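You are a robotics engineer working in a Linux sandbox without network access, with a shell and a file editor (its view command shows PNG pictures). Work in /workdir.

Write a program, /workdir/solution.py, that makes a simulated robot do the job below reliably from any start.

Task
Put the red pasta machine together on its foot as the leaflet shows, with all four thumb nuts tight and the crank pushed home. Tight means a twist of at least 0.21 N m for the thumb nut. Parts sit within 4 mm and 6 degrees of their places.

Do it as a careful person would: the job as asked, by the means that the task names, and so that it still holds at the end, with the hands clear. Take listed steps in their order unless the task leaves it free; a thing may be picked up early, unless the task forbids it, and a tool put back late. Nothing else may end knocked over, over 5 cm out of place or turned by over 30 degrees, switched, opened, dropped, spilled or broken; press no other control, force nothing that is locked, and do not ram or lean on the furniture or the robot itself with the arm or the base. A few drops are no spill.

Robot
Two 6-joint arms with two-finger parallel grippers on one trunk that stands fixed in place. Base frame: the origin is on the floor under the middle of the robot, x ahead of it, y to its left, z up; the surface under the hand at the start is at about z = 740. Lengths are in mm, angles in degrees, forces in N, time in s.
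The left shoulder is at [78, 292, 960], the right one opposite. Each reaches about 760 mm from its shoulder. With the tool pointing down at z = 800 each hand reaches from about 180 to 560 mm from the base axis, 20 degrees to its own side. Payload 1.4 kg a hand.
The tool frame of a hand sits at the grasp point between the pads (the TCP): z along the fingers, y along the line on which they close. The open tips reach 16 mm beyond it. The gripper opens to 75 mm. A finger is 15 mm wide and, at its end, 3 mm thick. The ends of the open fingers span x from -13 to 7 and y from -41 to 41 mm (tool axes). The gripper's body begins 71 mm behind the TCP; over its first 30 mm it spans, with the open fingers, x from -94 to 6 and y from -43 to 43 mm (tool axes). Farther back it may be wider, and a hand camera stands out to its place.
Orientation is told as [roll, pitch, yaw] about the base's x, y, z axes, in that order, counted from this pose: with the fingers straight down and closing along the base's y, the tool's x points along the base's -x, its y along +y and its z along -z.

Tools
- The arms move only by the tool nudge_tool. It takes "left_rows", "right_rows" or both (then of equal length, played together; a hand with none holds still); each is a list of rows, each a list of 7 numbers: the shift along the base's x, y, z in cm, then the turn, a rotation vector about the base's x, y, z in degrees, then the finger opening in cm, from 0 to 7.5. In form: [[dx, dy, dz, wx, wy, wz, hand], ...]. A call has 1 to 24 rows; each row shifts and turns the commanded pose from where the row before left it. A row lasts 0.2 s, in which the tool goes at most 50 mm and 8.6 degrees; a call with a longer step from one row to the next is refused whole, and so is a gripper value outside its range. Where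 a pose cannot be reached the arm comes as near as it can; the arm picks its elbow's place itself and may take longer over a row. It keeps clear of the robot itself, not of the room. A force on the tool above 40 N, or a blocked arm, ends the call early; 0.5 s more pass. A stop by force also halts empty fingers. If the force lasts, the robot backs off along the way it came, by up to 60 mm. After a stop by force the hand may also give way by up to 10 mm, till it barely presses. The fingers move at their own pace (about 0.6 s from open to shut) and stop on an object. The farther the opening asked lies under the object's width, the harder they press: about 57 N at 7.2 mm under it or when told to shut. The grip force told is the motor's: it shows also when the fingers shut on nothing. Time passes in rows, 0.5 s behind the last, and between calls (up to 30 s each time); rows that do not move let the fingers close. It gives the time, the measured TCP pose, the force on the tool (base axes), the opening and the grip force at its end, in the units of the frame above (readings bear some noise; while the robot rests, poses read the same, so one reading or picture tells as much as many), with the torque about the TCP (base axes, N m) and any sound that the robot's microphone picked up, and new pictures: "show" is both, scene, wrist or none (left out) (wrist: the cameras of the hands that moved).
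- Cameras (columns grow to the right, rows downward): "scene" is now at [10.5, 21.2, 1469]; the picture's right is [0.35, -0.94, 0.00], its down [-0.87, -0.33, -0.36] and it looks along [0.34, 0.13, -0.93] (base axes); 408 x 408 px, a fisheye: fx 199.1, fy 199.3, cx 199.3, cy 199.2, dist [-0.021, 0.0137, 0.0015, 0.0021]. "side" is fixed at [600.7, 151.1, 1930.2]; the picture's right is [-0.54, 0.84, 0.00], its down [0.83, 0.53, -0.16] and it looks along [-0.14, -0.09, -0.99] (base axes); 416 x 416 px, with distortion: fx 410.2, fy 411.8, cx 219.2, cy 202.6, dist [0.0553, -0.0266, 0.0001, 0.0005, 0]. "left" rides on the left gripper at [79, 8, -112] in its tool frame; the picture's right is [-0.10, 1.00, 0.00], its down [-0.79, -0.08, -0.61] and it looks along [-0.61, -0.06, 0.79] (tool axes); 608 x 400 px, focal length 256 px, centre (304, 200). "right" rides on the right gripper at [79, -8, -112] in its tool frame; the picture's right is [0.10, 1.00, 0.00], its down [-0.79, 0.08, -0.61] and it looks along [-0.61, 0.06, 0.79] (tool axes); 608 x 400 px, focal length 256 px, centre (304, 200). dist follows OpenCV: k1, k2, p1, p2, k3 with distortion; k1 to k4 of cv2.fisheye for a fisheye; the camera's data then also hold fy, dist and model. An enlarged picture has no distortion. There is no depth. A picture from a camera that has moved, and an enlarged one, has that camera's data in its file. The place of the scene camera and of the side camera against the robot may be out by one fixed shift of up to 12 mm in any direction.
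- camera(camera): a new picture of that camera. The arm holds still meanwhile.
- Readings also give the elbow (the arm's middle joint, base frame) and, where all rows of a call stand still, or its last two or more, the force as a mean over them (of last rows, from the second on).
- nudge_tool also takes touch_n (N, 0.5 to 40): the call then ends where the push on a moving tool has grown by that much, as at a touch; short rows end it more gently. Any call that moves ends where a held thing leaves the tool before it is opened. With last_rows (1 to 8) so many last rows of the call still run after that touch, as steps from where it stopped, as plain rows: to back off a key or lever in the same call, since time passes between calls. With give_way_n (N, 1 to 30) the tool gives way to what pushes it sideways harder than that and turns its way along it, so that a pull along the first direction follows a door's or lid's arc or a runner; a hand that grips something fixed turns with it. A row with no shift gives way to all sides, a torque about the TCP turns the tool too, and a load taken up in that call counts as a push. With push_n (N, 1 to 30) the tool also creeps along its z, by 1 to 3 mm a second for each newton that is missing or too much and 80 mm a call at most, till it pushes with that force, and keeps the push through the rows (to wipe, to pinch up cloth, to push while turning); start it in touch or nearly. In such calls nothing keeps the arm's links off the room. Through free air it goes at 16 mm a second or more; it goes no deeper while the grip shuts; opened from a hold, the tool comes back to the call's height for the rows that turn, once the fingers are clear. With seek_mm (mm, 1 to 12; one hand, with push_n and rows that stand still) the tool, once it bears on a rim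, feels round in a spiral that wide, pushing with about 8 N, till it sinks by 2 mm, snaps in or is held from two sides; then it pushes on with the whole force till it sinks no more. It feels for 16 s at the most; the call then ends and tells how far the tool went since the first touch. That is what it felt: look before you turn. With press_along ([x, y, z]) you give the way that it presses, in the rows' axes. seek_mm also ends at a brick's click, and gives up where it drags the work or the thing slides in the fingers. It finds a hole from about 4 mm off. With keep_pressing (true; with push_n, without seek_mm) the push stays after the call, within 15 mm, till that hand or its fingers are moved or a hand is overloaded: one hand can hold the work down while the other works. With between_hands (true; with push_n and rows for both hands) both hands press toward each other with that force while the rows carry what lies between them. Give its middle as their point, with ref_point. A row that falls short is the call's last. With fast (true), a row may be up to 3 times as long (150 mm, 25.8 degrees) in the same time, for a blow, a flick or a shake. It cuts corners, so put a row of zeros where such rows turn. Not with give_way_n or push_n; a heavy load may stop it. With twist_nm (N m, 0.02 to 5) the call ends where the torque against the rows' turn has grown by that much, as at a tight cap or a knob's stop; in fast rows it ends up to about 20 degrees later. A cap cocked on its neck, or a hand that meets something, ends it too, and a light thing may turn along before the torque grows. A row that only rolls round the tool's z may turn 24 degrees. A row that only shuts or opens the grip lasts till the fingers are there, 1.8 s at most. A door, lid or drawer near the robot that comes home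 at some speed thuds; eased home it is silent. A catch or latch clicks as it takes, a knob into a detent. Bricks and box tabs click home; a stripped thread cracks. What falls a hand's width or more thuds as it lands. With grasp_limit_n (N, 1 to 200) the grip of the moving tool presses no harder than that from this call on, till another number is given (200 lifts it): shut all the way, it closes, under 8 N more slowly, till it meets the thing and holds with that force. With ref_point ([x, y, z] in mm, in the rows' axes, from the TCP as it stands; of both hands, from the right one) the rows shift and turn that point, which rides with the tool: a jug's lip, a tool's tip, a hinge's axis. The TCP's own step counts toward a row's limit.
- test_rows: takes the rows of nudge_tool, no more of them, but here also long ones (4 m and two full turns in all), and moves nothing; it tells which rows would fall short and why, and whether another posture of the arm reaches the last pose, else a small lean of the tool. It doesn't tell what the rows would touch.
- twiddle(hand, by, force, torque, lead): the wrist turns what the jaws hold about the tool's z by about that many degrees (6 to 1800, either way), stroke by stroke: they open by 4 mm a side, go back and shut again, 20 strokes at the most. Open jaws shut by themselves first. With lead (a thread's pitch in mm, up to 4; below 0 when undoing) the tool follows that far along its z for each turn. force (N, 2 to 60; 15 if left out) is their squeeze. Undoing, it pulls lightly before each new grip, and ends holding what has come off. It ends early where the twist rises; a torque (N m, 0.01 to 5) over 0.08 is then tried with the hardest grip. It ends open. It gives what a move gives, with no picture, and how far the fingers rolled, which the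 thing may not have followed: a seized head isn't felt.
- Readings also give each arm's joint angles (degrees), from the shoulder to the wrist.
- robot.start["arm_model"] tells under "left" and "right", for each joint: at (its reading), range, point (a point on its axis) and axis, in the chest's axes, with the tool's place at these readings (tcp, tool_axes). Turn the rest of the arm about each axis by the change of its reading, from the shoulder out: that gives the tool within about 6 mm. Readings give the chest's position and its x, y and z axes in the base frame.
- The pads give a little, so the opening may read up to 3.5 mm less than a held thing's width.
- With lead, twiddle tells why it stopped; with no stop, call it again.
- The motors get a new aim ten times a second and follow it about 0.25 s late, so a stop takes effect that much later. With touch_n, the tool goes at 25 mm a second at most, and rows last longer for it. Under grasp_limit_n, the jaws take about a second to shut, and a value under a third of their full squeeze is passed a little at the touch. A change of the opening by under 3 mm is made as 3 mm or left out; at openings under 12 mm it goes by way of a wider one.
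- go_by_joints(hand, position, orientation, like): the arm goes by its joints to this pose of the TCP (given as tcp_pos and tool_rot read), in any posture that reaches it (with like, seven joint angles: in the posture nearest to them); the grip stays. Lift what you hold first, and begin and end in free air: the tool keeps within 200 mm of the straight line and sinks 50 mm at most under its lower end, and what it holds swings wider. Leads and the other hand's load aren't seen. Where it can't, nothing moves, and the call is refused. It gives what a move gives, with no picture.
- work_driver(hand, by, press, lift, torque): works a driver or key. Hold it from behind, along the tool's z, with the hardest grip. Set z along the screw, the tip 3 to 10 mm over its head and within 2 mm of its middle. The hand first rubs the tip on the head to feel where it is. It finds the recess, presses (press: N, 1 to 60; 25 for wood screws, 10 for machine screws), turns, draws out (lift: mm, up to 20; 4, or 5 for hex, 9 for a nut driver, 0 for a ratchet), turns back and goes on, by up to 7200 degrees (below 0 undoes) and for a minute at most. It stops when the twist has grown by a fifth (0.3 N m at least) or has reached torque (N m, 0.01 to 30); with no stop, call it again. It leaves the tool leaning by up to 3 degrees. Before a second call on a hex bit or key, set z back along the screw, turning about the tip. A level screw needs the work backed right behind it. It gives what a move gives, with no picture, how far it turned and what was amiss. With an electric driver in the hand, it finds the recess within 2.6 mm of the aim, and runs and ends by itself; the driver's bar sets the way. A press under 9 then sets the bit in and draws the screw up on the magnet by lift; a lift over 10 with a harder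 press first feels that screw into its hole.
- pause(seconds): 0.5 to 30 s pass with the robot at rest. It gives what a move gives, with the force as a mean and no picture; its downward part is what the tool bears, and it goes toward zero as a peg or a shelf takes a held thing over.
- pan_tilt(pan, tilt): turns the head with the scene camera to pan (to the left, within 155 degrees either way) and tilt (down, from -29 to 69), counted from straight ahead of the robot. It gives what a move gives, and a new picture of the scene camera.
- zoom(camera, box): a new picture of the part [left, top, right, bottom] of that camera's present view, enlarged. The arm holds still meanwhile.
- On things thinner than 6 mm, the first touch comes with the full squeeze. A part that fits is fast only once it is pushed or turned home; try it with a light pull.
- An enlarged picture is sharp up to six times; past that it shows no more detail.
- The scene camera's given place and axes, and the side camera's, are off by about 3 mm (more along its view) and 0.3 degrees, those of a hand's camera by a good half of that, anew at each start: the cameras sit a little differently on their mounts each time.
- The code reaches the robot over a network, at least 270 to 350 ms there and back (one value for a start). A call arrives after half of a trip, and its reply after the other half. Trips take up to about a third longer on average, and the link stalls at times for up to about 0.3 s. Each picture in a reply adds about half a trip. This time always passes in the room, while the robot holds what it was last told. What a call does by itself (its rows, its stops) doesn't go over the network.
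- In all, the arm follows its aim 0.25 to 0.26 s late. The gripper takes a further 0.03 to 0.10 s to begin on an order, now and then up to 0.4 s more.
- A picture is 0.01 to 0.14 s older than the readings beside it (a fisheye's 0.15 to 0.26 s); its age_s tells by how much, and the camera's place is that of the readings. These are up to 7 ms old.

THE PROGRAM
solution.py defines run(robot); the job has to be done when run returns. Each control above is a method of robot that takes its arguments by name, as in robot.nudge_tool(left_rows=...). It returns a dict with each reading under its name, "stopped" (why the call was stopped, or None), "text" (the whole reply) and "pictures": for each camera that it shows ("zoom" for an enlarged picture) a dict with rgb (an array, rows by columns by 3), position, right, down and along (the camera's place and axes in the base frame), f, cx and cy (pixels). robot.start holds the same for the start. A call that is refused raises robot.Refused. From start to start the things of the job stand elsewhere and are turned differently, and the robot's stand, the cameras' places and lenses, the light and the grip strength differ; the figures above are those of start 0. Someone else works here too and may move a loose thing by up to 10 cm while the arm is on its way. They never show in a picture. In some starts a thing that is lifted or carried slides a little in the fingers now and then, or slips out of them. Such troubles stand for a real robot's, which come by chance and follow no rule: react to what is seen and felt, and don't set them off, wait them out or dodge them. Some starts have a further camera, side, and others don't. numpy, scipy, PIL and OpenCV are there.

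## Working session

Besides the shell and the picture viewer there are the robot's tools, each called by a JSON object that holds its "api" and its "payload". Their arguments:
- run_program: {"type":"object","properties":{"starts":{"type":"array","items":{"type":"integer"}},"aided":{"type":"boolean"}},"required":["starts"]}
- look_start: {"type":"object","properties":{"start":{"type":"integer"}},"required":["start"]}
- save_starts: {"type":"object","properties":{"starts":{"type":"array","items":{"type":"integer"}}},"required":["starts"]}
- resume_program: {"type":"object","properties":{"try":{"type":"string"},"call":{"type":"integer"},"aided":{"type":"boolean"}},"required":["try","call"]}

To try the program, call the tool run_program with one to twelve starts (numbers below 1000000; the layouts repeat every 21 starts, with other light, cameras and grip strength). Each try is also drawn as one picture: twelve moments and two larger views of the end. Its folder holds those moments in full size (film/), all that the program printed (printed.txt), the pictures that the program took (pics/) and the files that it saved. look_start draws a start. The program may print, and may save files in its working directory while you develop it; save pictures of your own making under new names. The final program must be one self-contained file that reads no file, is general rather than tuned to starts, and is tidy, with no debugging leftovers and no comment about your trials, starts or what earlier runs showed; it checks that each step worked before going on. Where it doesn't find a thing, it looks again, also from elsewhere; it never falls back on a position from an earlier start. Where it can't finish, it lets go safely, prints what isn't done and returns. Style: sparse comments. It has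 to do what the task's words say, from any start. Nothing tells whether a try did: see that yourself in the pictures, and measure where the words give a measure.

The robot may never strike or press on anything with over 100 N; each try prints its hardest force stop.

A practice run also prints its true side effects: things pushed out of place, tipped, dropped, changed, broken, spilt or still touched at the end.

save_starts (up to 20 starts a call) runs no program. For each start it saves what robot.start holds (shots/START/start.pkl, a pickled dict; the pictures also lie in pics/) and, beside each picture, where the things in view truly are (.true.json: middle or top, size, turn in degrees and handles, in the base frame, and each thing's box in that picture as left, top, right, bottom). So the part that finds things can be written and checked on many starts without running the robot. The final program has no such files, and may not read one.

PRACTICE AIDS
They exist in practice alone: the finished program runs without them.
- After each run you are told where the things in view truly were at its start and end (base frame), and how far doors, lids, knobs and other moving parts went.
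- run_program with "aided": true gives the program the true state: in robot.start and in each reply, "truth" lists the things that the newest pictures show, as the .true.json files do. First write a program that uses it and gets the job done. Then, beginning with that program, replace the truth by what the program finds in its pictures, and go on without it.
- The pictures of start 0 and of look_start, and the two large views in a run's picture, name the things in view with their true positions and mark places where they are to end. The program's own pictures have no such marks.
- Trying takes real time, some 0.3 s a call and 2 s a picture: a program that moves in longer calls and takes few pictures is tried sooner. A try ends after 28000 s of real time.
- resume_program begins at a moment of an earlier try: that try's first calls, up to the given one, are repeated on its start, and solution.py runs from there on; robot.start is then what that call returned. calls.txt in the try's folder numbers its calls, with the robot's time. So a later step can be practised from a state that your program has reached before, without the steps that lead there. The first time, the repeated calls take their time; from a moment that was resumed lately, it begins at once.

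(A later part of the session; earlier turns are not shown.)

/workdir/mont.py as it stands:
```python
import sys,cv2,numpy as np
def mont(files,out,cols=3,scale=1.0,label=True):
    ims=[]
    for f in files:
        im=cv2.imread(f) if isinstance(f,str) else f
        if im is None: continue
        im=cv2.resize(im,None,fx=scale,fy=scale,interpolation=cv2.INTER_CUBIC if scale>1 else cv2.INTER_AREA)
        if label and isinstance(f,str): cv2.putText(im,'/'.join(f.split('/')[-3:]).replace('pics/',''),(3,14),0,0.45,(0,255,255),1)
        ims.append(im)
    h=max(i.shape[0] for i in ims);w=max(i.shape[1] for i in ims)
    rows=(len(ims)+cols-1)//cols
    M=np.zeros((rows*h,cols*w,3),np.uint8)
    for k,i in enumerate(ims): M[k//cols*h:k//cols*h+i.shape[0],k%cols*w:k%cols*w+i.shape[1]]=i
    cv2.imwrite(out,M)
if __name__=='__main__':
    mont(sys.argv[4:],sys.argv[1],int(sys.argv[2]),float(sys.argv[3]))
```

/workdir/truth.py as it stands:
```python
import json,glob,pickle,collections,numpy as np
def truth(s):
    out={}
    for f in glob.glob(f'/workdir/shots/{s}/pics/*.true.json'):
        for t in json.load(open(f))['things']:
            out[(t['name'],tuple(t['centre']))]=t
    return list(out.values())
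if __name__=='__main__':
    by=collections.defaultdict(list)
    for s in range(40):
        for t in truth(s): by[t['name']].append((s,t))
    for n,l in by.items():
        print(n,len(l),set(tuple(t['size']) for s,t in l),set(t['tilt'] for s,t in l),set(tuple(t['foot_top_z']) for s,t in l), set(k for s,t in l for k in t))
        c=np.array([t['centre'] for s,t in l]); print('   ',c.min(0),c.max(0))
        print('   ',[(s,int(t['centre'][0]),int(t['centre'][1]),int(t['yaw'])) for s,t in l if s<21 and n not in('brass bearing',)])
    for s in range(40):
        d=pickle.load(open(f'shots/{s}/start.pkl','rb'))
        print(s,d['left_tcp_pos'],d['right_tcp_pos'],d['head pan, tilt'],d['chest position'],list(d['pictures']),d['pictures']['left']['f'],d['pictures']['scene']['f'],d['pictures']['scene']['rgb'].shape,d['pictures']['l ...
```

```bash
cd /workdir; export OMP_NUM_THREADS=1 OPENBLAS_NUM_THREADS=1; ls runs/034_start82/n | grep jpg | tr '\n' ' ' | cut -c1-1500; python mont.py v/a.png 3 1.0 runs/034_start82/n/0061_anchor.jpg runs/034_start82/n/0063_anchor.jpg runs/034_start82/n/0100_anchor.jpg runs/034_start82/n/0105_anchor.jpg runs/034_start82/n/0128_anchor.jpg runs/034_start82/n/0133_anchor.jpg; cat src/g_plan* | sed -n 1,330p
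```

```text
0014_fingers.jpg 0015_anchor.jpg 0017_anchor.jpg 0019_anchor.jpg 0023_fingers.jpg 0024_anchor.jpg 0026_anchor.jpg 0028_anchor.jpg 0031_spot.jpg 0033_spot.jpg 0038_load.jpg 0041_load.jpg 0045_spot.jpg 0050_spot.jpg 0052_spot.jpg 0059_load.jpg 0061_anchor.jpg 0061_load.jpg 0063_anchor.jpg 0063_load.jpg 0067_anchor.jpg 0067_load.jpg 0071_anchor.jpg 0071_load.jpg 0078_load.jpg 0082_spot.jpg 0085_spot.jpg 0087_spot.jpg 0092_load.jpg 0094_anchor.jpg 0094_load.jpg 0096_anchor.jpg 0096_load.jpg 0100_anchor.jpg 0100_load.jpg 0105_anchor.jpg 0105_load.jpg 0107_anchor.jpg 0107_load.jpg 0111_anchor.jpg 0111_load.jpg 0115_anchor.jpg 0115_load.jpg 0123_anchor.jpg 0123_load.jpg 0125_anchor.jpg 0125_load.jpg 0128_anchor.jpg 0128_load.jpg 0133_anchor.jpg 0133_load.jpg 0135_anchor.jpg 0135_load.jpg 0139_anchor.jpg 0139_load.jpg 0145_anchor.jpg 0145_load.jpg 


# ---------------------------------------------------------------- grasps

PINCH, TIPS = np.array([-1.0, 0.0, 9.0]), np.array([0.0, 0.0, 16.0])
LENS, GAZE = np.array([79.0, 0.0, -112.0]), np.array([-0.61, 0.0, 0.79])
HANDLE = np.array([0.0, -30.0, -58.4])
X, Y, Z = EYE


def finger_balls():
    """Balls that fill a finger: centre, radius and the margin to keep."""
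    balls = []
    for z in (14.5, 11.5, 8, 4, -1, -7, -14, -23, -34, -46, -58):
        far, inner, outer = (np.interp(-z, -FINGER[:, 0], FINGER[:, i]) for i in (1, 2, 3))
        r = (outer - inner) / 2
        count = int((FINGER_EDGE - far - 2 * r) / (1.6 * r + 2)) + 2
        balls += [(x, inner + r, z, r, 0.04 * (14.5 - z)) for x in np.linspace(far + r, FINGER_EDGE - r, count)]
    return np.array(balls)


FINGER_BALLS = finger_balls()
# Link, centre and radius with the margin to keep.
ARM_BALLS = np.array([(6, x, y, -77, 17) for x in np.linspace(-83, -5, 5) for y in np.linspace(-34, 34, 5)]
                     + [(6, -44, 0, z, 36) for z in (-105, -130, -155)] + [(6, -84, 0, -95, 20), (6, 85, 0, -120, 24)]
                     + [(6, x, 0, -122, 13) for x in (0, 18, 36, 54)]
                     + [(4, 0, 0, 0, 46), (3, 70, 0, -74, 50), (3, 60, 0, -30, 48), (3, 0, 0, 0, 50), (2, 0, 0, 0, 55)]
                     + [(2, x, 0, 60, 48) for x in (40, 90, 140, 190)] + [(1, 0, 0, z, 52) for z in (80, 140, 200)], float)


def carried(places, points):
    """Points as each of an array of poses carries them."""
    return np.einsum('nij,kj->nki', places[:, :3, :3], points, optimize=True) + places[:, None, :3, 3]


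def finger_centres(tools, widths):
    sides = [carried(tools, FINGER_BALLS[:, :3] * (1, s, 1)) + (s * widths / 2 * tools[:, :3, 1].T).T[:, None] for s in BOTH]
    return np.concatenate(sides, 1)


def arm_balls(arm, q, widths):
    """Centres and radii of balls that fill an arm in each of the postures q, its fingers at each of the widths."""
    links = arm.links(q)
    centres = [carried(links[k], ARM_BALLS[ARM_BALLS[:, 0] == k, 1:4]) for k in (6, 4, 3, 2, 1)]
    centres += [finger_centres(links[6], w + np.zeros(len(q))) for w in widths]
    return np.concatenate(centres, 1), np.r_[ARM_BALLS[:, 4], np.tile(FINGER_BALLS[:, 3] + FINGER_BALLS[:, 4], 2 * len(widths))]


def gaps_between(moving, still):
    return np.array([(cdist(centres, still[0][0]) - moving[1][:, None] - still[1]).min() for centres in moving[0]])


def sites(kind):
    """Where a part can be pinched: point, closing axis, width, cost, and whether that serves only to fetch it."""
    def signed(*values):
        return sorted({s * v for v in values for s in BOTH})

    def around(point, axis, width, cost, step=15, rough=False):
        return [(point, rot(axis * a) @ X, width, cost, rough) for a in range(0, 180, step)]

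    if kind in FRAMES:
        return ([((x, 0, z), Y, 22, abs(x) / 12 + (z > 50), abs(x) > 35) for x in signed(0, 16, 30, 47) for z in (54, 47)]
                + [((x, 0, 31), Y, 22, 4, True) for x in signed(47)]
                + [((0, 19, 30), X, 32 if kind == 'dial frame' else 22, 5, True), ((0, -2, 31), Z, 62, 5, False)])
    if kind == 'chute':
        return [((0, y, z), X, 52, abs(y) / 12 + z - 9, abs(y) > 45) for y in signed(0, 20, 40, 58) for z in (8, 9.5, 11)]
    if kind == 'scraper':
        return ([((0, y, z), X, 4, abs(y) / 20 + z / 3 - 3, abs(y) > 50) for y in signed(0, 20, 40, 66) for z in (10, 12)]
                + [((x, y, 7.5), Z, 15, 5, abs(y) > 50) for x in signed(3) for y in signed(0, 40, 64)])
    if kind == 'bearing':
        return ([((x, 0, z), Y, 14, 1.5 * (x == 0) + z / 4 - 5, False) for x in signed(0, 6.5) for z in (21, 24)]
                + [((0, 0, z), X, 23, 2, False) for z in (12, 22)] + [((0, 0, 6), Y, 14, 2, False), ((0, 0, 15), Z, 30, 4, True)])
    if kind == 'roller':
        return [s for y in signed(0, 14, 35, 62) for s in around((0, y, 0), Y, 25, abs(y) / 7, 12, abs(y) > 20)]
    if kind == 'yoke':
        return ([((x, 0, 24.5), Y, 22, abs(x) / 12, abs(x) > 35) for x in signed(0, 16, 30, 47)]
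                + [((x, 0, 26.4), Z, 11, 5, False) for x in signed(14)])
    if kind == 'nut':
        return around((0, 0, 12), Z, 27.5, 0) + [((0, 0, 8.5), Z, 17, 3, True)]
    if kind == 'hopper':
        return ([((0, y, z), Y, 3.2, 1, False) for y in signed(71.7) for z in (24, 28)]
                + [((0, y, 33), X, 58.8, 1 + abs(y) / 20, False) for y in signed(0, 25, 50)]
                + [((s * 25.2, y, 28), ry(s * 20) @ X, 2.6, 3 + abs(y) / 25, False) for s in BOTH for y in signed(0, 40)])
    return (around((0, -9, 0), Y, 20, 2, 15, True) + around(HANDLE, Y, 19.2, 1, 10) + around(HANDLE - 16 * Y, Y, 19.2, 2, 10)
            + [((0, -7.5, z), Y, 4.7, 2, True) for z in (-20, -32)])


class Grasps:
    """Tool poses in a part's frame that pinch it without touching it elsewhere."""

    def __init__(self, kind):
        rows = []
        for point, axis, width, cost, rough in sites(kind):
            first = unit(np.cross(axis, Z if abs(axis[2]) < 0.999 else Y))
            backs = (0,) if kind == 'chute' else (0, 3)
            for along, y, back in itertools.product([rot(axis * a) @ first for a in range(0, 360, 9)], (axis, -axis), backs):
                turn = np.c_[np.cross(y, along), y, along]
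                rows.append((pose(turn, point - turn @ PINCH - back * along), width, cost + back / 2, rough))
        tools, widths, costs, rough = map(np.array, zip(*rows))
        free = (SHAPES[kind].distance(finger_centres(tools, widths + 4)) > np.tile(FINGER_BALLS[:, 3], 2) + 0.3).all(1)
        near = ARM_BALLS[ARM_BALLS[:, 0] == 6]
        free &= (SHAPES[kind].distance(carried(tools, near[:, 1:4])) > near[:, 4]).all(1)
        if kind == 'scraper':
            ends = carried(np.linalg.inv(tools), np.array([(0, -83, 7), (0, 83, 7)])) - LENS
            costs = costs + 4 * ~((unit(ends) @ GAZE > 0.82) & (ends[..., 0] > -70)).any(1)
        self.tools, self.widths, self.costs, self.rough = tools[free], widths[free], costs[free], rough[free]
        self.grips, self.spans, self.scooping = self.tools, self.widths, False

    def slanted(self, shape, reached):
        """The same grips, taken at a slant: the part turns as the pads close on it."""
        angles = np.array([(a, b) for a in (0, -15, 15, -29, 29, -42, 42) for b in (0, -20, 20, -40, 40) if 0 < np.hypot(a, b) < 52])
        tools = self.tools[:, None] @ np.array([nudged(np.eye(4), (0, 0, 0, a, 0, b), PINCH) for a, b in angles])
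        i, j = np.nonzero(reached(tools))
        tools, spans, caught = tools[i, j], np.full(len(i), np.inf), np.zeros((len(i), 2), bool)
        pads = np.tile((FINGER_BALLS[:, 2] < 10) & (FINGER_BALLS[:, 2] > -8), 2)
        for extra in np.arange(44, -8, -4):
            gaps = shape.distance(finger_centres(tools, (self.widths[i] + extra).clip(0))) - np.tile(FINGER_BALLS[:, 3], 2)
            spans = np.where((gaps.min(1) > -0.3) & ((extra == 44) | (spans == self.widths[i] + extra + 4)), self.widths[i] + extra, spans)
            caught |= (pads & (gaps < -0.5)).reshape(len(i), 2, len(FINGER_BALLS)).any(2)
        good = caught.all(1) & (spans < 68)
        other, i, j = copy.copy(self), i[good], j[good]
        other.tools, other.spans, other.grips, other.widths = tools[good], spans[good], self.tools[i], self.widths[i]
        other.costs, other.rough = self.costs[i] + 2 + (norm(angles[j] * (1, 0.7), axis=1) / 13) ** 2, np.ones(len(i), bool)
        return other

    def scooped(self):
        """Grips with which a hand that lies on its side tips a standing scraper onto its lower finger."""
        tips, rows = carried(self.tools, TIPS[None])[:, 0], []
        for i in np.flatnonzero((self.widths == 4) & (self.tools[:, 2, 2] < -0.999) & (np.abs(tips[:, 2] - 5) < 0.1)):
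            for s, tilt, yaw in itertools.product(BOTH, (30, 38, 46, 52, 55, 58, 61), (0, -11, 11)):
                turn = rz(yaw) @ ry(s * tilt) @ self.tools[i, :3, :3]
                lower = (-5 * np.sign(turn[0, 2]), tips[i, 1], 0.5 + 2.8 * abs(turn[2, 1]))
                tool = pose(turn, lower + 5 * np.sign(turn[2, 1]) * turn[:, 1] - turn @ TIPS)
                rows.append((tool, self.tools[i], self.costs[i] + 8 - abs(tips[i, 1]) / 12 + (tilt / 20) ** 2 + abs(yaw) / 7 + 40 * (tilt > 56)))
        other = copy.copy(self)
        other.tools, other.grips, other.costs = map(np.array, zip(*rows))
        other.widths, other.spans, other.rough, other.scooping = *(np.full(len(rows), value) for value in (4, 4, True)), True
        return other


def way_out(tools):
    """The steepest way up that keeps the fingers in their planes."""
    y = tools[..., :3, 1]
    return unit(UP - y * y[..., 2:] - 0.05 * tools[..., :3, 2])


def raised(tools, by):
    tools = tools.copy()
    tools[..., :3, 3] += by
    return tools


# ---------------------------------------------------------------- planning

ROOMY, HOVER, OTHER_ARM = 10.0, 45.0, 265.0
PARK = np.array([-8.0, -25, 108, 75, 90, 0])
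ALOFT = np.array([-6.0, -25, 100, 25, 90, 0])
MEETING = np.array([380.0, 0, 960])


class Target:
    """A pose to bring a part to, from so far along a direction; the hand may have to shift on from there."""

    def __init__(self, place, cost=0.0, entry=30.0, way=UP, seat=None, turned=False, onward=None):
        self.place, self.cost, self.entry, self.way = place, cost, entry, way
        self.seat, self.final, self.turned, self.onward = seat, seat is not None, turned, onward

    def gate(self):
        return shifted(self.place, (self.entry - 14) * self.way)

    def adopt(self, thing):
        """Takes over how a round part is turned about its axis."""
        turn = pose(rot(rotvec(inv(self.place) @ thing.place) * ROUND.get(thing.kind, 0)))
        self.place, self.seat = self.place @ turn, self.seat @ turn


class Move:
    """A pinch, told in the part's frame, and where the part goes with it."""

    def __init__(self, arm, grasps, index, gap, target, cost):
        self.arm, self.gap, self.target, self.cost = arm, gap, target, cost
        self.tool, self.grip, self.rough = grasps.tools[index], grasps.grips[index], grasps.rough[index]
        self.width, self.span, self.scooping = grasps.widths[index], grasps.spans[index], grasps.scooping


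Push = collections.namedtuple('Push', 'cost arm tool normal width shift at')


def pushed(thing, at, shift):
    """Where a part gets when a point of it is shifted over the table; pushed off its middle, it trails round."""
    point = apply(thing.place, at)
    out = (point - thing.middle()) * (1, 1, 0)
    out *= 1 + (0.6 * thing.shape.radius) ** 2 / max(out @ out, 1)
    turn = np.degrees(np.arctan2(np.cross(out, shift)[2], 1e-3 + out @ (out + shift)))
    return nudged(thing.place, np.r_[shift, turn * UP], point)


def stroke_costs(wrist, reached):
    """The cost of a short stroke from each of the evenly turned poses along the last axis, going clockwise."""
    free, steps = reached, 0
    for k in range(1, 11):
        free = free & np.roll(reached & (np.abs(wrist - np.roll(wrist, -1, -1)) < 60), k, -1)
        steps = steps + free
    return np.where(steps >= 3, 0.6 * (10 - steps), np.inf)


class Planner:
    def __init__(self, bench, arms):
        self.bench, self.arms, self.known = bench, arms, {}

    def grasps(self, kind):
            self.known[kind] = Grasps(kind)
        return self.known[kind]

    def clearance(self, centres, radii, but=(), cap=ROOMY, table=True):
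        """The least gap, up to cap, between each row of balls and the room."""
        points, radii = centres.reshape(-1, 3), np.broadcast_to(radii, centres.shape[:2]).ravel()
        above = points[:, 2] - TABLE_Z - radii
        gaps = np.minimum(cap, above + np.minimum(3, 3 * above + 2)) if table else np.full(len(points), float(cap))
        for normal, level in self.bench.walls:
            gaps = np.minimum(gaps, level - 5 - points @ normal - radii)
        x, y, z = points.T.copy()
        for shape, place in self.bench.bodies(but) + [(TRUNK, np.eye(4))]:
            corners = apply(place, shape.corners)
            low, high, reach = corners.min(0), corners.max(0), radii + cap
            i = np.flatnonzero((z - reach < high[2]) & (y - reach < high[1]) & (y + reach > low[1]))
            i = i[(x[i] - reach[i] < high[0]) & (x[i] + reach[i] > low[0])]
            local = apply(inv(place), points[i])
            for piece in shape.pieces if len(i) else []:
                j = np.flatnonzero(np.maximum(piece.low - local, local - piece.high).max(1) < reach[i])
                gaps[i[j]] = np.minimum(gaps[i[j]], piece.distance(local[j]) - radii[i[j]])
        return gaps.reshape(centres.shape[:2]).min(1)

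    def arm_clearance(self, arm, q, widths, but=(), cap=ROOMY, load=None):
        """The same for an arm in each of the postures q, its fingers at each of the widths, with a load in its hand."""
        centres, radii = arm_balls(arm, q, widths)
        room = np.minimum(self.clearance(centres, radii, but, cap), (centres[..., 1] * arm.side - radii).min(1) + OTHER_ARM)
        for other in self.arms:
            if other is not arm and other.held:
                room = np.minimum(room, gaps_between((centres, radii), arm_balls(other, other.q[None], [other.width])))
        return room if load is None else np.minimum(room, self.clearance(carried(arm.tool(q), load), 2.0, but, cap))

    def route(self, arm, goal, opening):
        """The corners of a way through joint space that keeps clear of the room."""
        held = [arm.held] if arm.held else []
        load = apply(arm.in_hand, arm.held.shape.at[::len(arm.held.shape.at) // 90]) if held else None
        widths, nodes = {arm.width, max(opening, arm.width)}, [arm.q, goal]
        for q in nodes[:2]:
            tool = arm.tool(q)
            back = unit((arm.tool(PARK)[:3, 3] - tool[:3, 3]) * (1, 1, 0))
            options = [arm.joints(shifted(tool, up * UP + pull * back)) for up, pull in ((45, 0), (100, 15), (160, 70))]
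            options += [q - (0, a, 0, 0, 0, 0) for a in (7, 18)] + [np.r_[q[0], PARK[1:k], q[k:]] for k in (4, 6)]
            nodes += [option for option in options if slack(option) > 2]
        nodes = np.array(nodes + [PARK])
        ends = arm.tool(nodes[:2])[:, :3, 3]
        rooms = self.arm_clearance(arm, nodes[:2], widths, held, 28, load)
        costs = norm((nodes[:, None] - nodes) * (8, 8, 7, 6, 5, 5), axis=2) / 40 + 3
        checked = set()
        while True:
            before, way = dijkstra(costs, indices=1, return_predecessors=True)[1], [0]
            while way[-1] != 1:
                way.append(before[way[-1]])
            fresh = {tuple(sorted(edge)) for edge in zip(way, way[1:])} - checked
            if not fresh:
                return nodes[way[1:]]
            for a, b in fresh:
                path = np.array(arm.sweep(nodes[a], nodes[b], 14))
                away = norm(arm.tool(path)[:, None, :3, 3] - ends, axis=2)
                wanted = np.maximum(rooms + 0.25 * away, np.minimum(rooms + away - 20, 8)).min(1).clip(None, 30) - 2
                lack = wanted - self.arm_clearance(arm, path, widths, held, 28, load)
                costs[a, b] = costs[b, a] = costs[a, b] + 3 * lack.max().clip(0)
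            checked |= fresh

    def strain(self, arm, tools, away, elbow=30, least=2.5):
        """Postures for tool poses, and how awkward they are there and a way off; inf out of reach."""
        q, off = arm.joints(tools), arm.joints(raised(tools, away))
        spare = np.minimum(slack(q), slack(off) + 1)
        with np.errstate(invalid='ignore'):
            cost = ((14 - spare).clip(0) / 3 + (50 - q[..., 2]).clip(0) / 10 + (np.abs(q[..., 4] - 90) / 50) ** 4
                    + (np.degrees(np.arccos(-tools[..., 2, 2].clip(-1, 1))) / 36) ** 2)
            return q, np.where((spare > least) & (np.abs(q[..., 4] - 90) < 76) & (q[..., 2] > elbow), cost, np.inf)

    def unseen(self, thing, point, tools):
        """For each tool pose, whether something hides a point of a part from the hand's camera."""
        return depth_along(self.bench.bodies([thing]), point, unit(carried(tools, LENS[None])[:, 0] - point)) < 150

    def picks(self, arm, thing, place, grasps, among):
        """The cost of each of these grasps on a part at a place, and how far the fingers may stand off it."""
        tools, widths = place @ grasps.tools[among], grasps.spans[among]
        q, cost = self.strain(arm, tools, HOVER * way_out(tools))
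        gaps, i = np.zeros(len(among)), np.flatnonzero(np.isfinite(cost))
        if len(i):
            room = self.arm_clearance(arm, q[i], [widths[i], widths[i] + 6], [thing], 6)
            cost[i] += np.where(room > 0.5, 5 / room.clip(0.5), np.inf)
            i = i[room > 0.5]
            gaps[i] = 3
        if len(i):
            tips = finger_centres(tools[i], np.minimum(widths[i] + 18, 75))
            wide = self.clearance(tips, np.tile(FINGER_BALLS[:, 3], 2), [thing], 3, False) > 2.5
            wide &= tips[..., 2].min(1) > TABLE_Z + 0.5
            gaps[i[wide]], cost[i[~wide]] = 9, cost[i[~wide]] + 2
            cost[i] += 5 * self.unseen(thing, apply(place, thing.shape.middle), raised(tools[i], 20 * UP))
            cost[i] += ((40 - q[i, 2]).clip(0) / 6) ** 2
        if len(i) and grasps.tools is not grasps.grips:
            swung = carried(tools[i] @ np.linalg.inv(grasps.grips[among[i]]), thing.shape.at[::len(thing.shape.at) // 40])
            cost[i] += 6 * (self.clearance(swung, 0, [thing], 3, False) < 2)
        return cost + grasps.costs[among], gaps

    def drops(self, arm, thing, grips, widths, costs, targets, limit=np.inf, leeway=0.0, enough=1):
        """The cost of each pair of a grip and a target; room for the hand is checked till enough cheap ones are found."""
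        places, away = np.array([t.place for t in targets]), np.array([t.way * t.entry for t in targets])
        tools = places[None] @ grips[:, None]
        q, cost = self.strain(arm, tools, away, 46 - 8 * leeway, 5.5 - 1.5 * leeway)
        postures = [q]
        if targets[0].final:
            cost = cost + (6 * (tools[..., 2, :3] @ GAZE + 0.5).clip(0)) ** 2
        if targets[0].turned:
            cost = cost + stroke_costs(q[..., 5], np.isfinite(cost))
        if targets[0].onward is not None:
            q, more = self.strain(arm, raised(tools, np.array([t.onward for t in targets])), HOVER * UP, 35, 4 - leeway)
            postures, cost = postures + [q], cost + more / 4
        cost = (cost + costs[:, None] + [t.cost for t in targets]).ravel()
        order, total = np.argsort(cost)[:8000], np.full(len(cost), np.inf)
        for start in range(0, len(order), 200):
            i = order[start:start + 200]
            i = i[cost[i] + 0.8 < min(limit, np.sort(total)[:enough][-1])]
            if not len(i):
                break
            width = widths[i // len(targets)]
```

View /workdir/v/a.png

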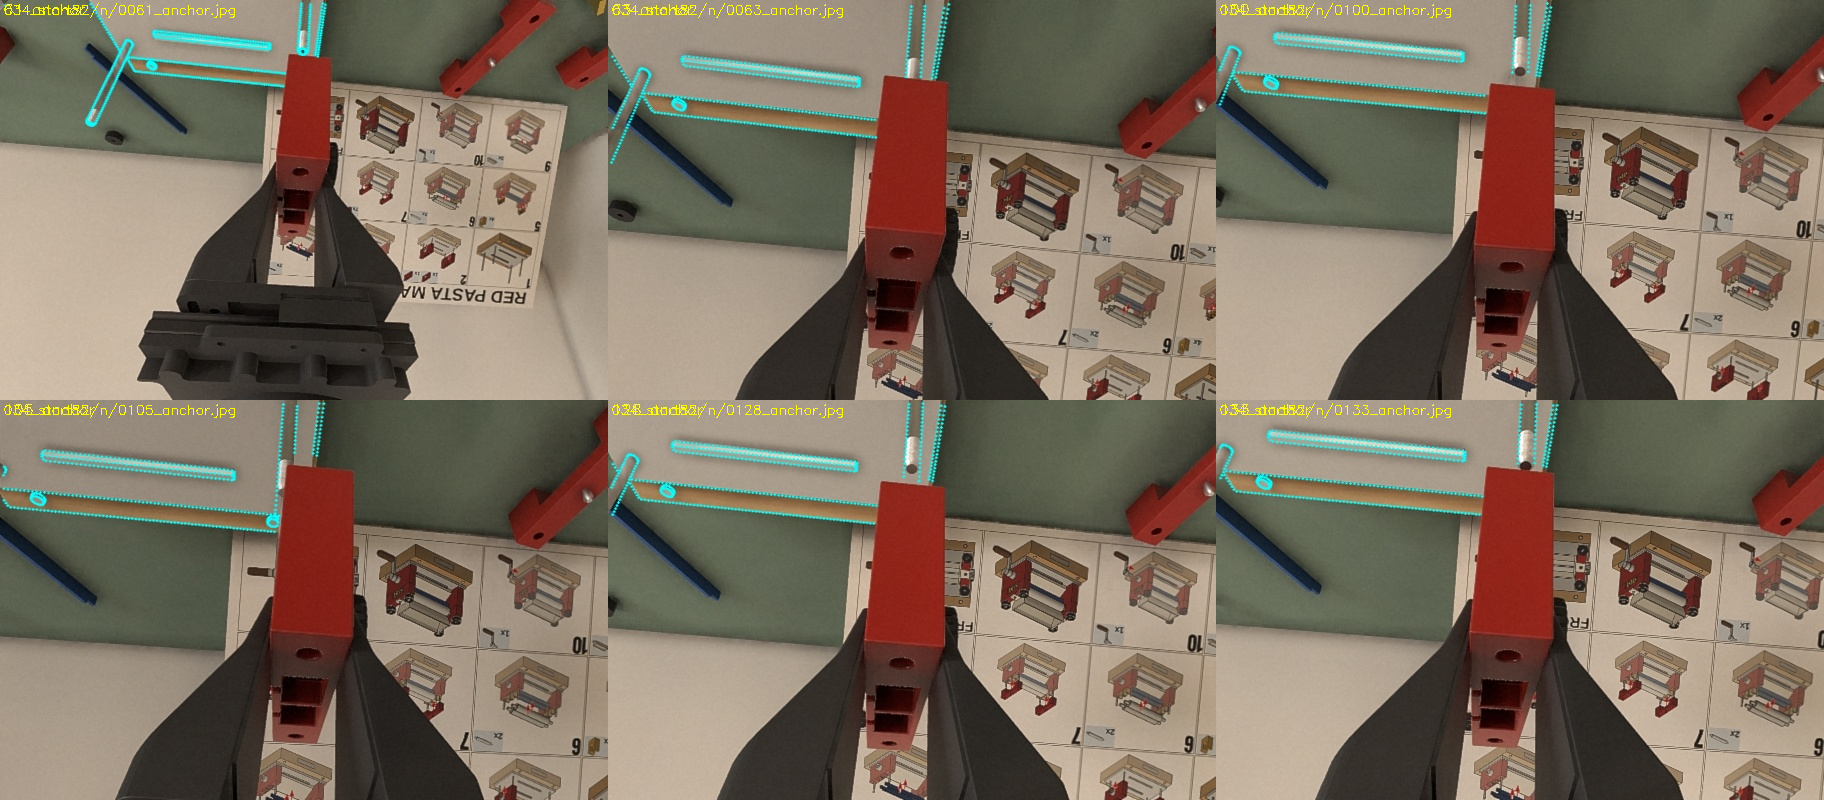

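```bash
cd /workdir; cat lib.py; sed -n 1,140p src/h_eyes*
```

```text
import glob,pickle,sys,time,os
exec(''.join(open(f).read() for f in sorted(glob.glob('/workdir/src/*.py'))))
np.set_printoptions(precision=2,suppress=True,linewidth=200)
from truth import truth
from mont import mont
def load(p):
    d=pickle.load(open(p+'.pkl','rb'));d['rgb']=cv2.imread(p+'.png')[:,:,::-1].copy();return d
NAMES={'dial side frame':'dial frame','crank side frame':'crank frame','dough chute':'chute','steel roller':'roller','brass bearing':'bearing','thumb nut':'nut'}
def true_things(s):
    out=[]
    for t in truth(s):
        k=NAMES.get(t['name'],t['name']);R=rz(t['yaw']+(270 if k=='crank frame' else 90))
        if k=='crank':R=R@ry(-90)
        m=SHAPES[k].middle.copy()
        if 'frame' in k:m[1]=6
        th=Thing(k,pose(R,np.array(t['centre'])-R@m));th.tilt=t['tilt'];out.append(th)
    return out
def draw(v,bodies,screens=(),k=1,im=None,col=(255,255,0)):
    if im is None: im=cv2.resize(v.rgb[:,:,::-1],None,fx=k,fy=k,interpolation=cv2.INTER_CUBIC)
    for p in v.edges(bodies,screens)[1]: cv2.circle(im,tuple(((p+.5)*k*8-4).astype(int)),5,col,-1,cv2.LINE_AA,3)
    return im
class FakeRobot:
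    def __init__(s,n): s.start=pickle.load(open(f'/workdir/shots/{n}/start.pkl','rb'))
KNOWN={}
def world(s):
    T,F,table,walls=pickle.load(open(f'/workdir/sv/{s}.world','rb'));b=Bench();b.things=[Thing(k,p) for k,p in T];b.fixtures={k:Thing(k,p) for k,p in F.items()};b.table,b.walls=table,walls
    r=FakeRobot(s);P=Planner(b,[Arm(r,h) for h in SIDES]);P.known=KNOWN;return b,P
def lean(T): return round(angle(T[:3,2],-UP))
def named():
    d = {('shape', k): v for k, v in SHAPES.items()}; d.update({('finger', k): v for k, v in FINGERS.items()}); d['rail', 0] = RAIL
    d.update({('class', k): v for k, v in globals().items() if isinstance(v, type)}); return d
def restore(path, robot=None):
    d = named(); d['robot', 0] = robot; d['none', 0] = None; d['dict', 0] = {}
    class U(pickle.Unpickler):
        def persistent_load(s, k): return d[k]
    return U(open(path, 'rb')).load()
def zoomfile(run,n):
    calls=[l.split() for l in open(f'{run}/calls.txt')];zs=[int(c[0]) for c in calls if c[-1]=='zoom'];fs=sorted(glob.glob(f'{run}/pics/*_zoom.png'),key=lambda f:int(os.path.basename(f).split('_')[0]))
    return fs[zs.index(n)-(len(zs)-len(fs))]
def noted(path):
    d=restore(path);run=os.path.dirname(os.path.dirname(path));n=int(os.path.basename(path)[:4])
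    d['view']=View(dict(rgb=cv2.imread(zoomfile(run,n))[:,:,::-1].copy(),f=d['f'],cx=d['centre'][0]+.5,cy=d['centre'][1]+.5),d['place']);return d
def log(*a): print(*a)
def topdown(b,k=0.55,marks=()):
    im=np.full((int(680*k),int(1300*k),3),40,np.uint8)
    px=lambda p: np.int32(np.c_[(650-p[:,1])*k,(880-p[:,0])*k])
    pl,h=b.table; cv2.fillConvexPoly(im,px(apply(pl,[(h[0],h[1],0),(h[0],-h[1],0),(-h[0],-h[1],0),(-h[0],h[1],0)])),(80,110,80))
    col={RED:(40,40,200),BRASS:(30,190,230),BLUE:(255,90,30),BLACK:(0,0,0),WOOD:(90,140,190),PALE:(210,210,210),MIRROR:(210,210,210)}
    for sh,pl in b.bodies():
        for p in sorted(sh.pieces,key=lambda p:apply(pl,p.corners)[:,2].max()): cv2.fillConvexPoly(im,cv2.convexHull(px(apply(pl,p.corners))),col[p.material])
    for s in (1,-1): cv2.circle(im,tuple(px(np.array([[60,300*s]]))[0].tolist()),int(680*k),(150,150,0),1)
    for m in marks: cv2.circle(im,tuple(px(np.array([m]))[0].tolist()),14,(255,0,255),1)
    return im
def moves(run):
    out=[];f=open(f'/workdir/runs/{run}/moves.pk','rb')
    while True:
        try: out.append(pickle.load(f))
        except EOFError: return out
def scatter(x,y,c,title,xr,yr,cr=(40,120),w=250,h=230):
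    im=np.full((h,w,3),255,np.uint8);px=lambda a,b:(int((a-xr[0])/(xr[1]-xr[0])*w),int(h-(b-yr[0])/(yr[1]-yr[0])*h))
    for k in range(-9,10):
        col=(120,120,120) if k==0 else (225,225,225)
        cv2.line(im,px(k,yr[0]),px(k,yr[1]),col);cv2.line(im,px(xr[0],k),px(xr[1],k),col)
    for a,b,v in zip(x,y,c): cv2.circle(im,px(a,b),2,cv2.applyColorMap(np.uint8([[np.clip((v-cr[0])/(cr[1]-cr[0]),0,1)*255]]),cv2.COLORMAP_JET)[0,0].tolist(),-1)
    cv2.putText(im,title,(3,12),0,0.42,(0,0,0));cv2.rectangle(im,(0,0),(w-1,h-1),(0,0,0));return im


# ---------------------------------------------------------------- looking

class Eyes:
    """Takes pictures and reads from them where the arms, the machine and the parts are."""

    def __init__(self, robot, bench, arms):
        self.robot, self.bench, self.arms = robot, bench, arms
        self.whole, self.head_shift = None, np.eye(4)

    def overview(self):
        """The whole table through the head camera, enlarged piece by piece."""
        whole = self.whole = self.robot.pan_tilt(pan=0, tilt=55)['pictures']['scene']
        pixels = to_pixels(whole, [(x, y, TABLE_Z) for x in (215, 500, 870) for y in (-700, 0, 700)])
        low, high, tile = pixels.min(0), pixels.max(0), whole['rgb'].shape[1] / 5
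        xs, ys = (np.linspace(a, b - tile, int(np.ceil((b - a) / (0.9 * tile) - 0.1))) for a, b in zip(low, high))
        tiles = [self.robot.zoom(camera='scene', box=[*map(float, (x, y, x + tile, y + tile))])['pictures']['zoom']
                 for x in xs for y in ys]
        return View(stitched(whole, tiles), picture_place(whole))

    def survey(self):
        view = self.overview()
        told = view.place
        self.bench.survey(view)
        self.head_shift = view.place @ inv(told)

    def look(self, arm, points=None, margin=12.0):
        """A picture from a hand's camera, enlarged to the points if there are any."""
        size = arm.lens.size
        low, high = np.zeros(2), size
        if points is not None:
            arm.lens.place = arm.camera()
            pixels, margin = arm.lens.pixels(points), margin * arm.lens.scale(points.mean(0))
            low, high = (pixels.min(0) - margin).clip(0, size), (pixels.max(0) + margin).clip(0, size)
        span = size * np.clip(((high - low) / size).max(), 0.2, 1)
        low = ((low + high - span) / 2).clip(0, size - span)
        picture = self.robot.zoom(camera=arm.name, box=[*map(float, low), *map(float, low + span)])['pictures']['zoom']
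        return View(picture, arm.camera())

    def machine(self, but=None):
        return [self.bench.foot.body()] + [t.body() for t in self.bench.things if t.fitted and t is not but]

    def loose(self, arm, also=None):
        return [t.body() for t in self.bench.things if not t.fitted or t is also] + arm.gripper()

    def anchor(self, arm, view, but=None):
        """Sets the arm's error right by the machine in a picture; tells whether that worked."""
        bodies, screens = self.machine(but), self.loose(arm, but)
        centre = self.bench.foot.middle()
        doubt = 4 * arm.doubt(centre) + spread(EYE, 1, 1, 1, 0.3, 0.3, 0.3)
        off = np.sqrt(np.trace(doubt[:3, :3])) / 2
        first = int(np.clip(2.5 * off * view.scale(centre), 7, 16))
        fit = view.fit(bodies, doubt, screens, reaches=(first, first * 2 // 3, 5, 4))
        if off > 6:
            shifts = itertools.product(range(-51, 52, 17), repeat=2)
            others = [view.fit(bodies, doubt, screens, pose(EYE, view.place[:3, :2] @ s), (16, 16, 11, 7, 4)) for s in shifts]
            fit = max([fit] + others, key=lambda f: (f.quality - 0.3) * f.count)
        if fit.quality < 0.72:
            others = [view.fit(bodies, doubt, screens, shifted(fit.motion, s * step), (14, 9, 5, 4))
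                      for step in (view.place[:3, :3] * (4, 4, 7)).T for s in BOTH]
            fit = max([fit] + others, key=lambda f: f.quality + 0.04 * (f is fit))
        self.note(view, 'anchor', fit, bodies, screens)  # DEBUG
        if fit.quality < (0.55 if off > 6 else 0.4) or fit.count < (900 if off > 6 else 150):
            arm.error_cov = arm.error_cov + np.diag(arm.ERROR_SIGMAS ** 2) / 8 * (fit.count > 900 and off < 20)
            return False
        arm.learn(lambda error: arm.camera(error=error), inv(fit.motion) @ view.place, centre, fit.information)
        view.place = inv(fit.motion) @ view.place
        return True

    def glance(self, point):
        """The machine round a point through the head camera, whose place is set right by it."""
        at, half = to_pixels(self.whole, apply(inv(self.head_shift), point)), self.whole['rgb'].shape[1] / 12
        picture = self.robot.zoom(camera='scene', box=[*map(float, at - half), *map(float, at + half)])['pictures']['zoom']
        view = View(picture, self.head_shift @ picture_place(picture))
        view.balls = np.array([(*apply(links[int(k)], centre), radius) for links in (arm.links() for arm in self.arms)
                               for k, *centre, radius in ARM_BALLS])
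        screens = self.loose(self.arms[0]) + self.arms[1].gripper()
        fit = view.fit(self.machine(), spread(EYE, 2, 2, 2, 0.3, 0.3, 0.3), screens, reaches=(7, 5, 4))
        self.note(view, 'glance', fit, self.machine(), screens)  # DEBUG
        if fit.quality > 0.4 and fit.count > 200:
            self.head_shift, view.place = inv(fit.motion) @ self.head_shift, inv(fit.motion) @ view.place
        return view

    def gauge_fingers(self, arm, view):
        """Learns how the camera sits on the hand from the fingers in its picture."""
        place_of = lambda error: nudged(arm.mount, error[9:15])
        view.place, fingers = place_of(arm.error), arm.gripper(np.eye(4))[:2]
        fit = view.fit(fingers, spread(EYE, 2.5, 2.5, 2.5, 0.25, 0.25, 0.25), reaches=(16, 12, 8, 5, 4))
        self.note(view, 'fingers', fit, fingers, [])  # DEBUG
        if fit.quality > 0.3:
            arm.learn(place_of, inv(fit.motion) @ view.place, fit.centre, fit.information, (0.6, 0.5))

    def level(self, arm, view, thing, fit):
        """A part that lies flat on the table tells how high and how upright the camera is."""
        flat = self.bench.rested(thing.shape, levelled(thing), thing.middle())
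        off = offset(flat, thing.place)
        if norm(off[3:]) < 4 and abs(off[2]) < 14 and not self.bench.near_rack(thing.shape, thing.place):
            planar = fit.information[:, [0, 1, 5]]
            information = fit.information - planar @ np.linalg.solve(planar[[0, 1, 5]] + 1e-4 * EYE, planar.T)
            seen = flat @ inv(thing.place) @ view.place
            arm.learn(lambda error: arm.camera(error=error), seen, thing.middle(), information, (1.2, 0.8))
            thing.place, view.place = arm.camera() @ inv(view.place) @ thing.place, arm.camera()

    def spot(self, arm, thing, doubt, trusting=True, again=True):
        """Finds a loose part afresh within some mm of where it was; tells whether it is there.

        A part that is hidden from here can only be taken on trust."""
        bench = self.bench
        if bench.in_machine(thing) and not any(giver.held for giver in self.arms):
            return self.fix(arm, thing)
        view = self.look(arm, apply(thing.place, thing.shape.corners), 12 + 2 * doubt)
        screens = bench.bodies([thing]) + arm.gripper()
        for giver in self.arms:
            if giver.held is thing:
                return self.spot_held(view, thing, screens + giver.gripper(), doubt)
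        if not view.shows(thing.body(), screens):
            self.anchor(arm, self.look(arm))
            return trusting
        bench.prepare(view, screens)
        seen = bench.refind(view, thing, screens, doubt)
        seen.good |= seen.sharp
        askew = max(rest[2] @ seen.place[2, :3] for rest in RESTS[thing.kind]) < 0.95 and thing.kind not in ROUND
        if doubt > 3 and (thing.upset or askew or not seen.good or seen.quality < 0.62):
            others = [s for rest in RESTS[thing.kind] for s in bench.search(
                view, thing.kind, bench.turns(thing.kind, rest), view.pixels(thing.middle()), 30, screens, 3)]
            log('     others', [(round(s.score), round(s.outline), s.good, s.place[2, :3]) for s in [seen] + others])  # DEBUG
            seen = max([seen] + others, key=lambda s: s.good * (1e4 + s.worth * (1.15 - 0.3 * askew if s is seen else 1)))
        self.note_sighting(view, thing, [seen], screens)  # DEBUG
        if seen.good:
            thing.place, thing.upset = seen.place, False
            if doubt > 3:
                self.level(arm, view, thing, seen.fit)
                if thing.kind in FRAMES:
                    bench.tell_frames_apart(view, [thing], arm.gripper())
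        elif again and doubt > 3 and self.anchor(arm, self.look(arm)):
            return self.spot(arm, thing, doubt, trusting, False)
        return seen.good

    def spot_held(self, view, thing, screens, doubt):
```

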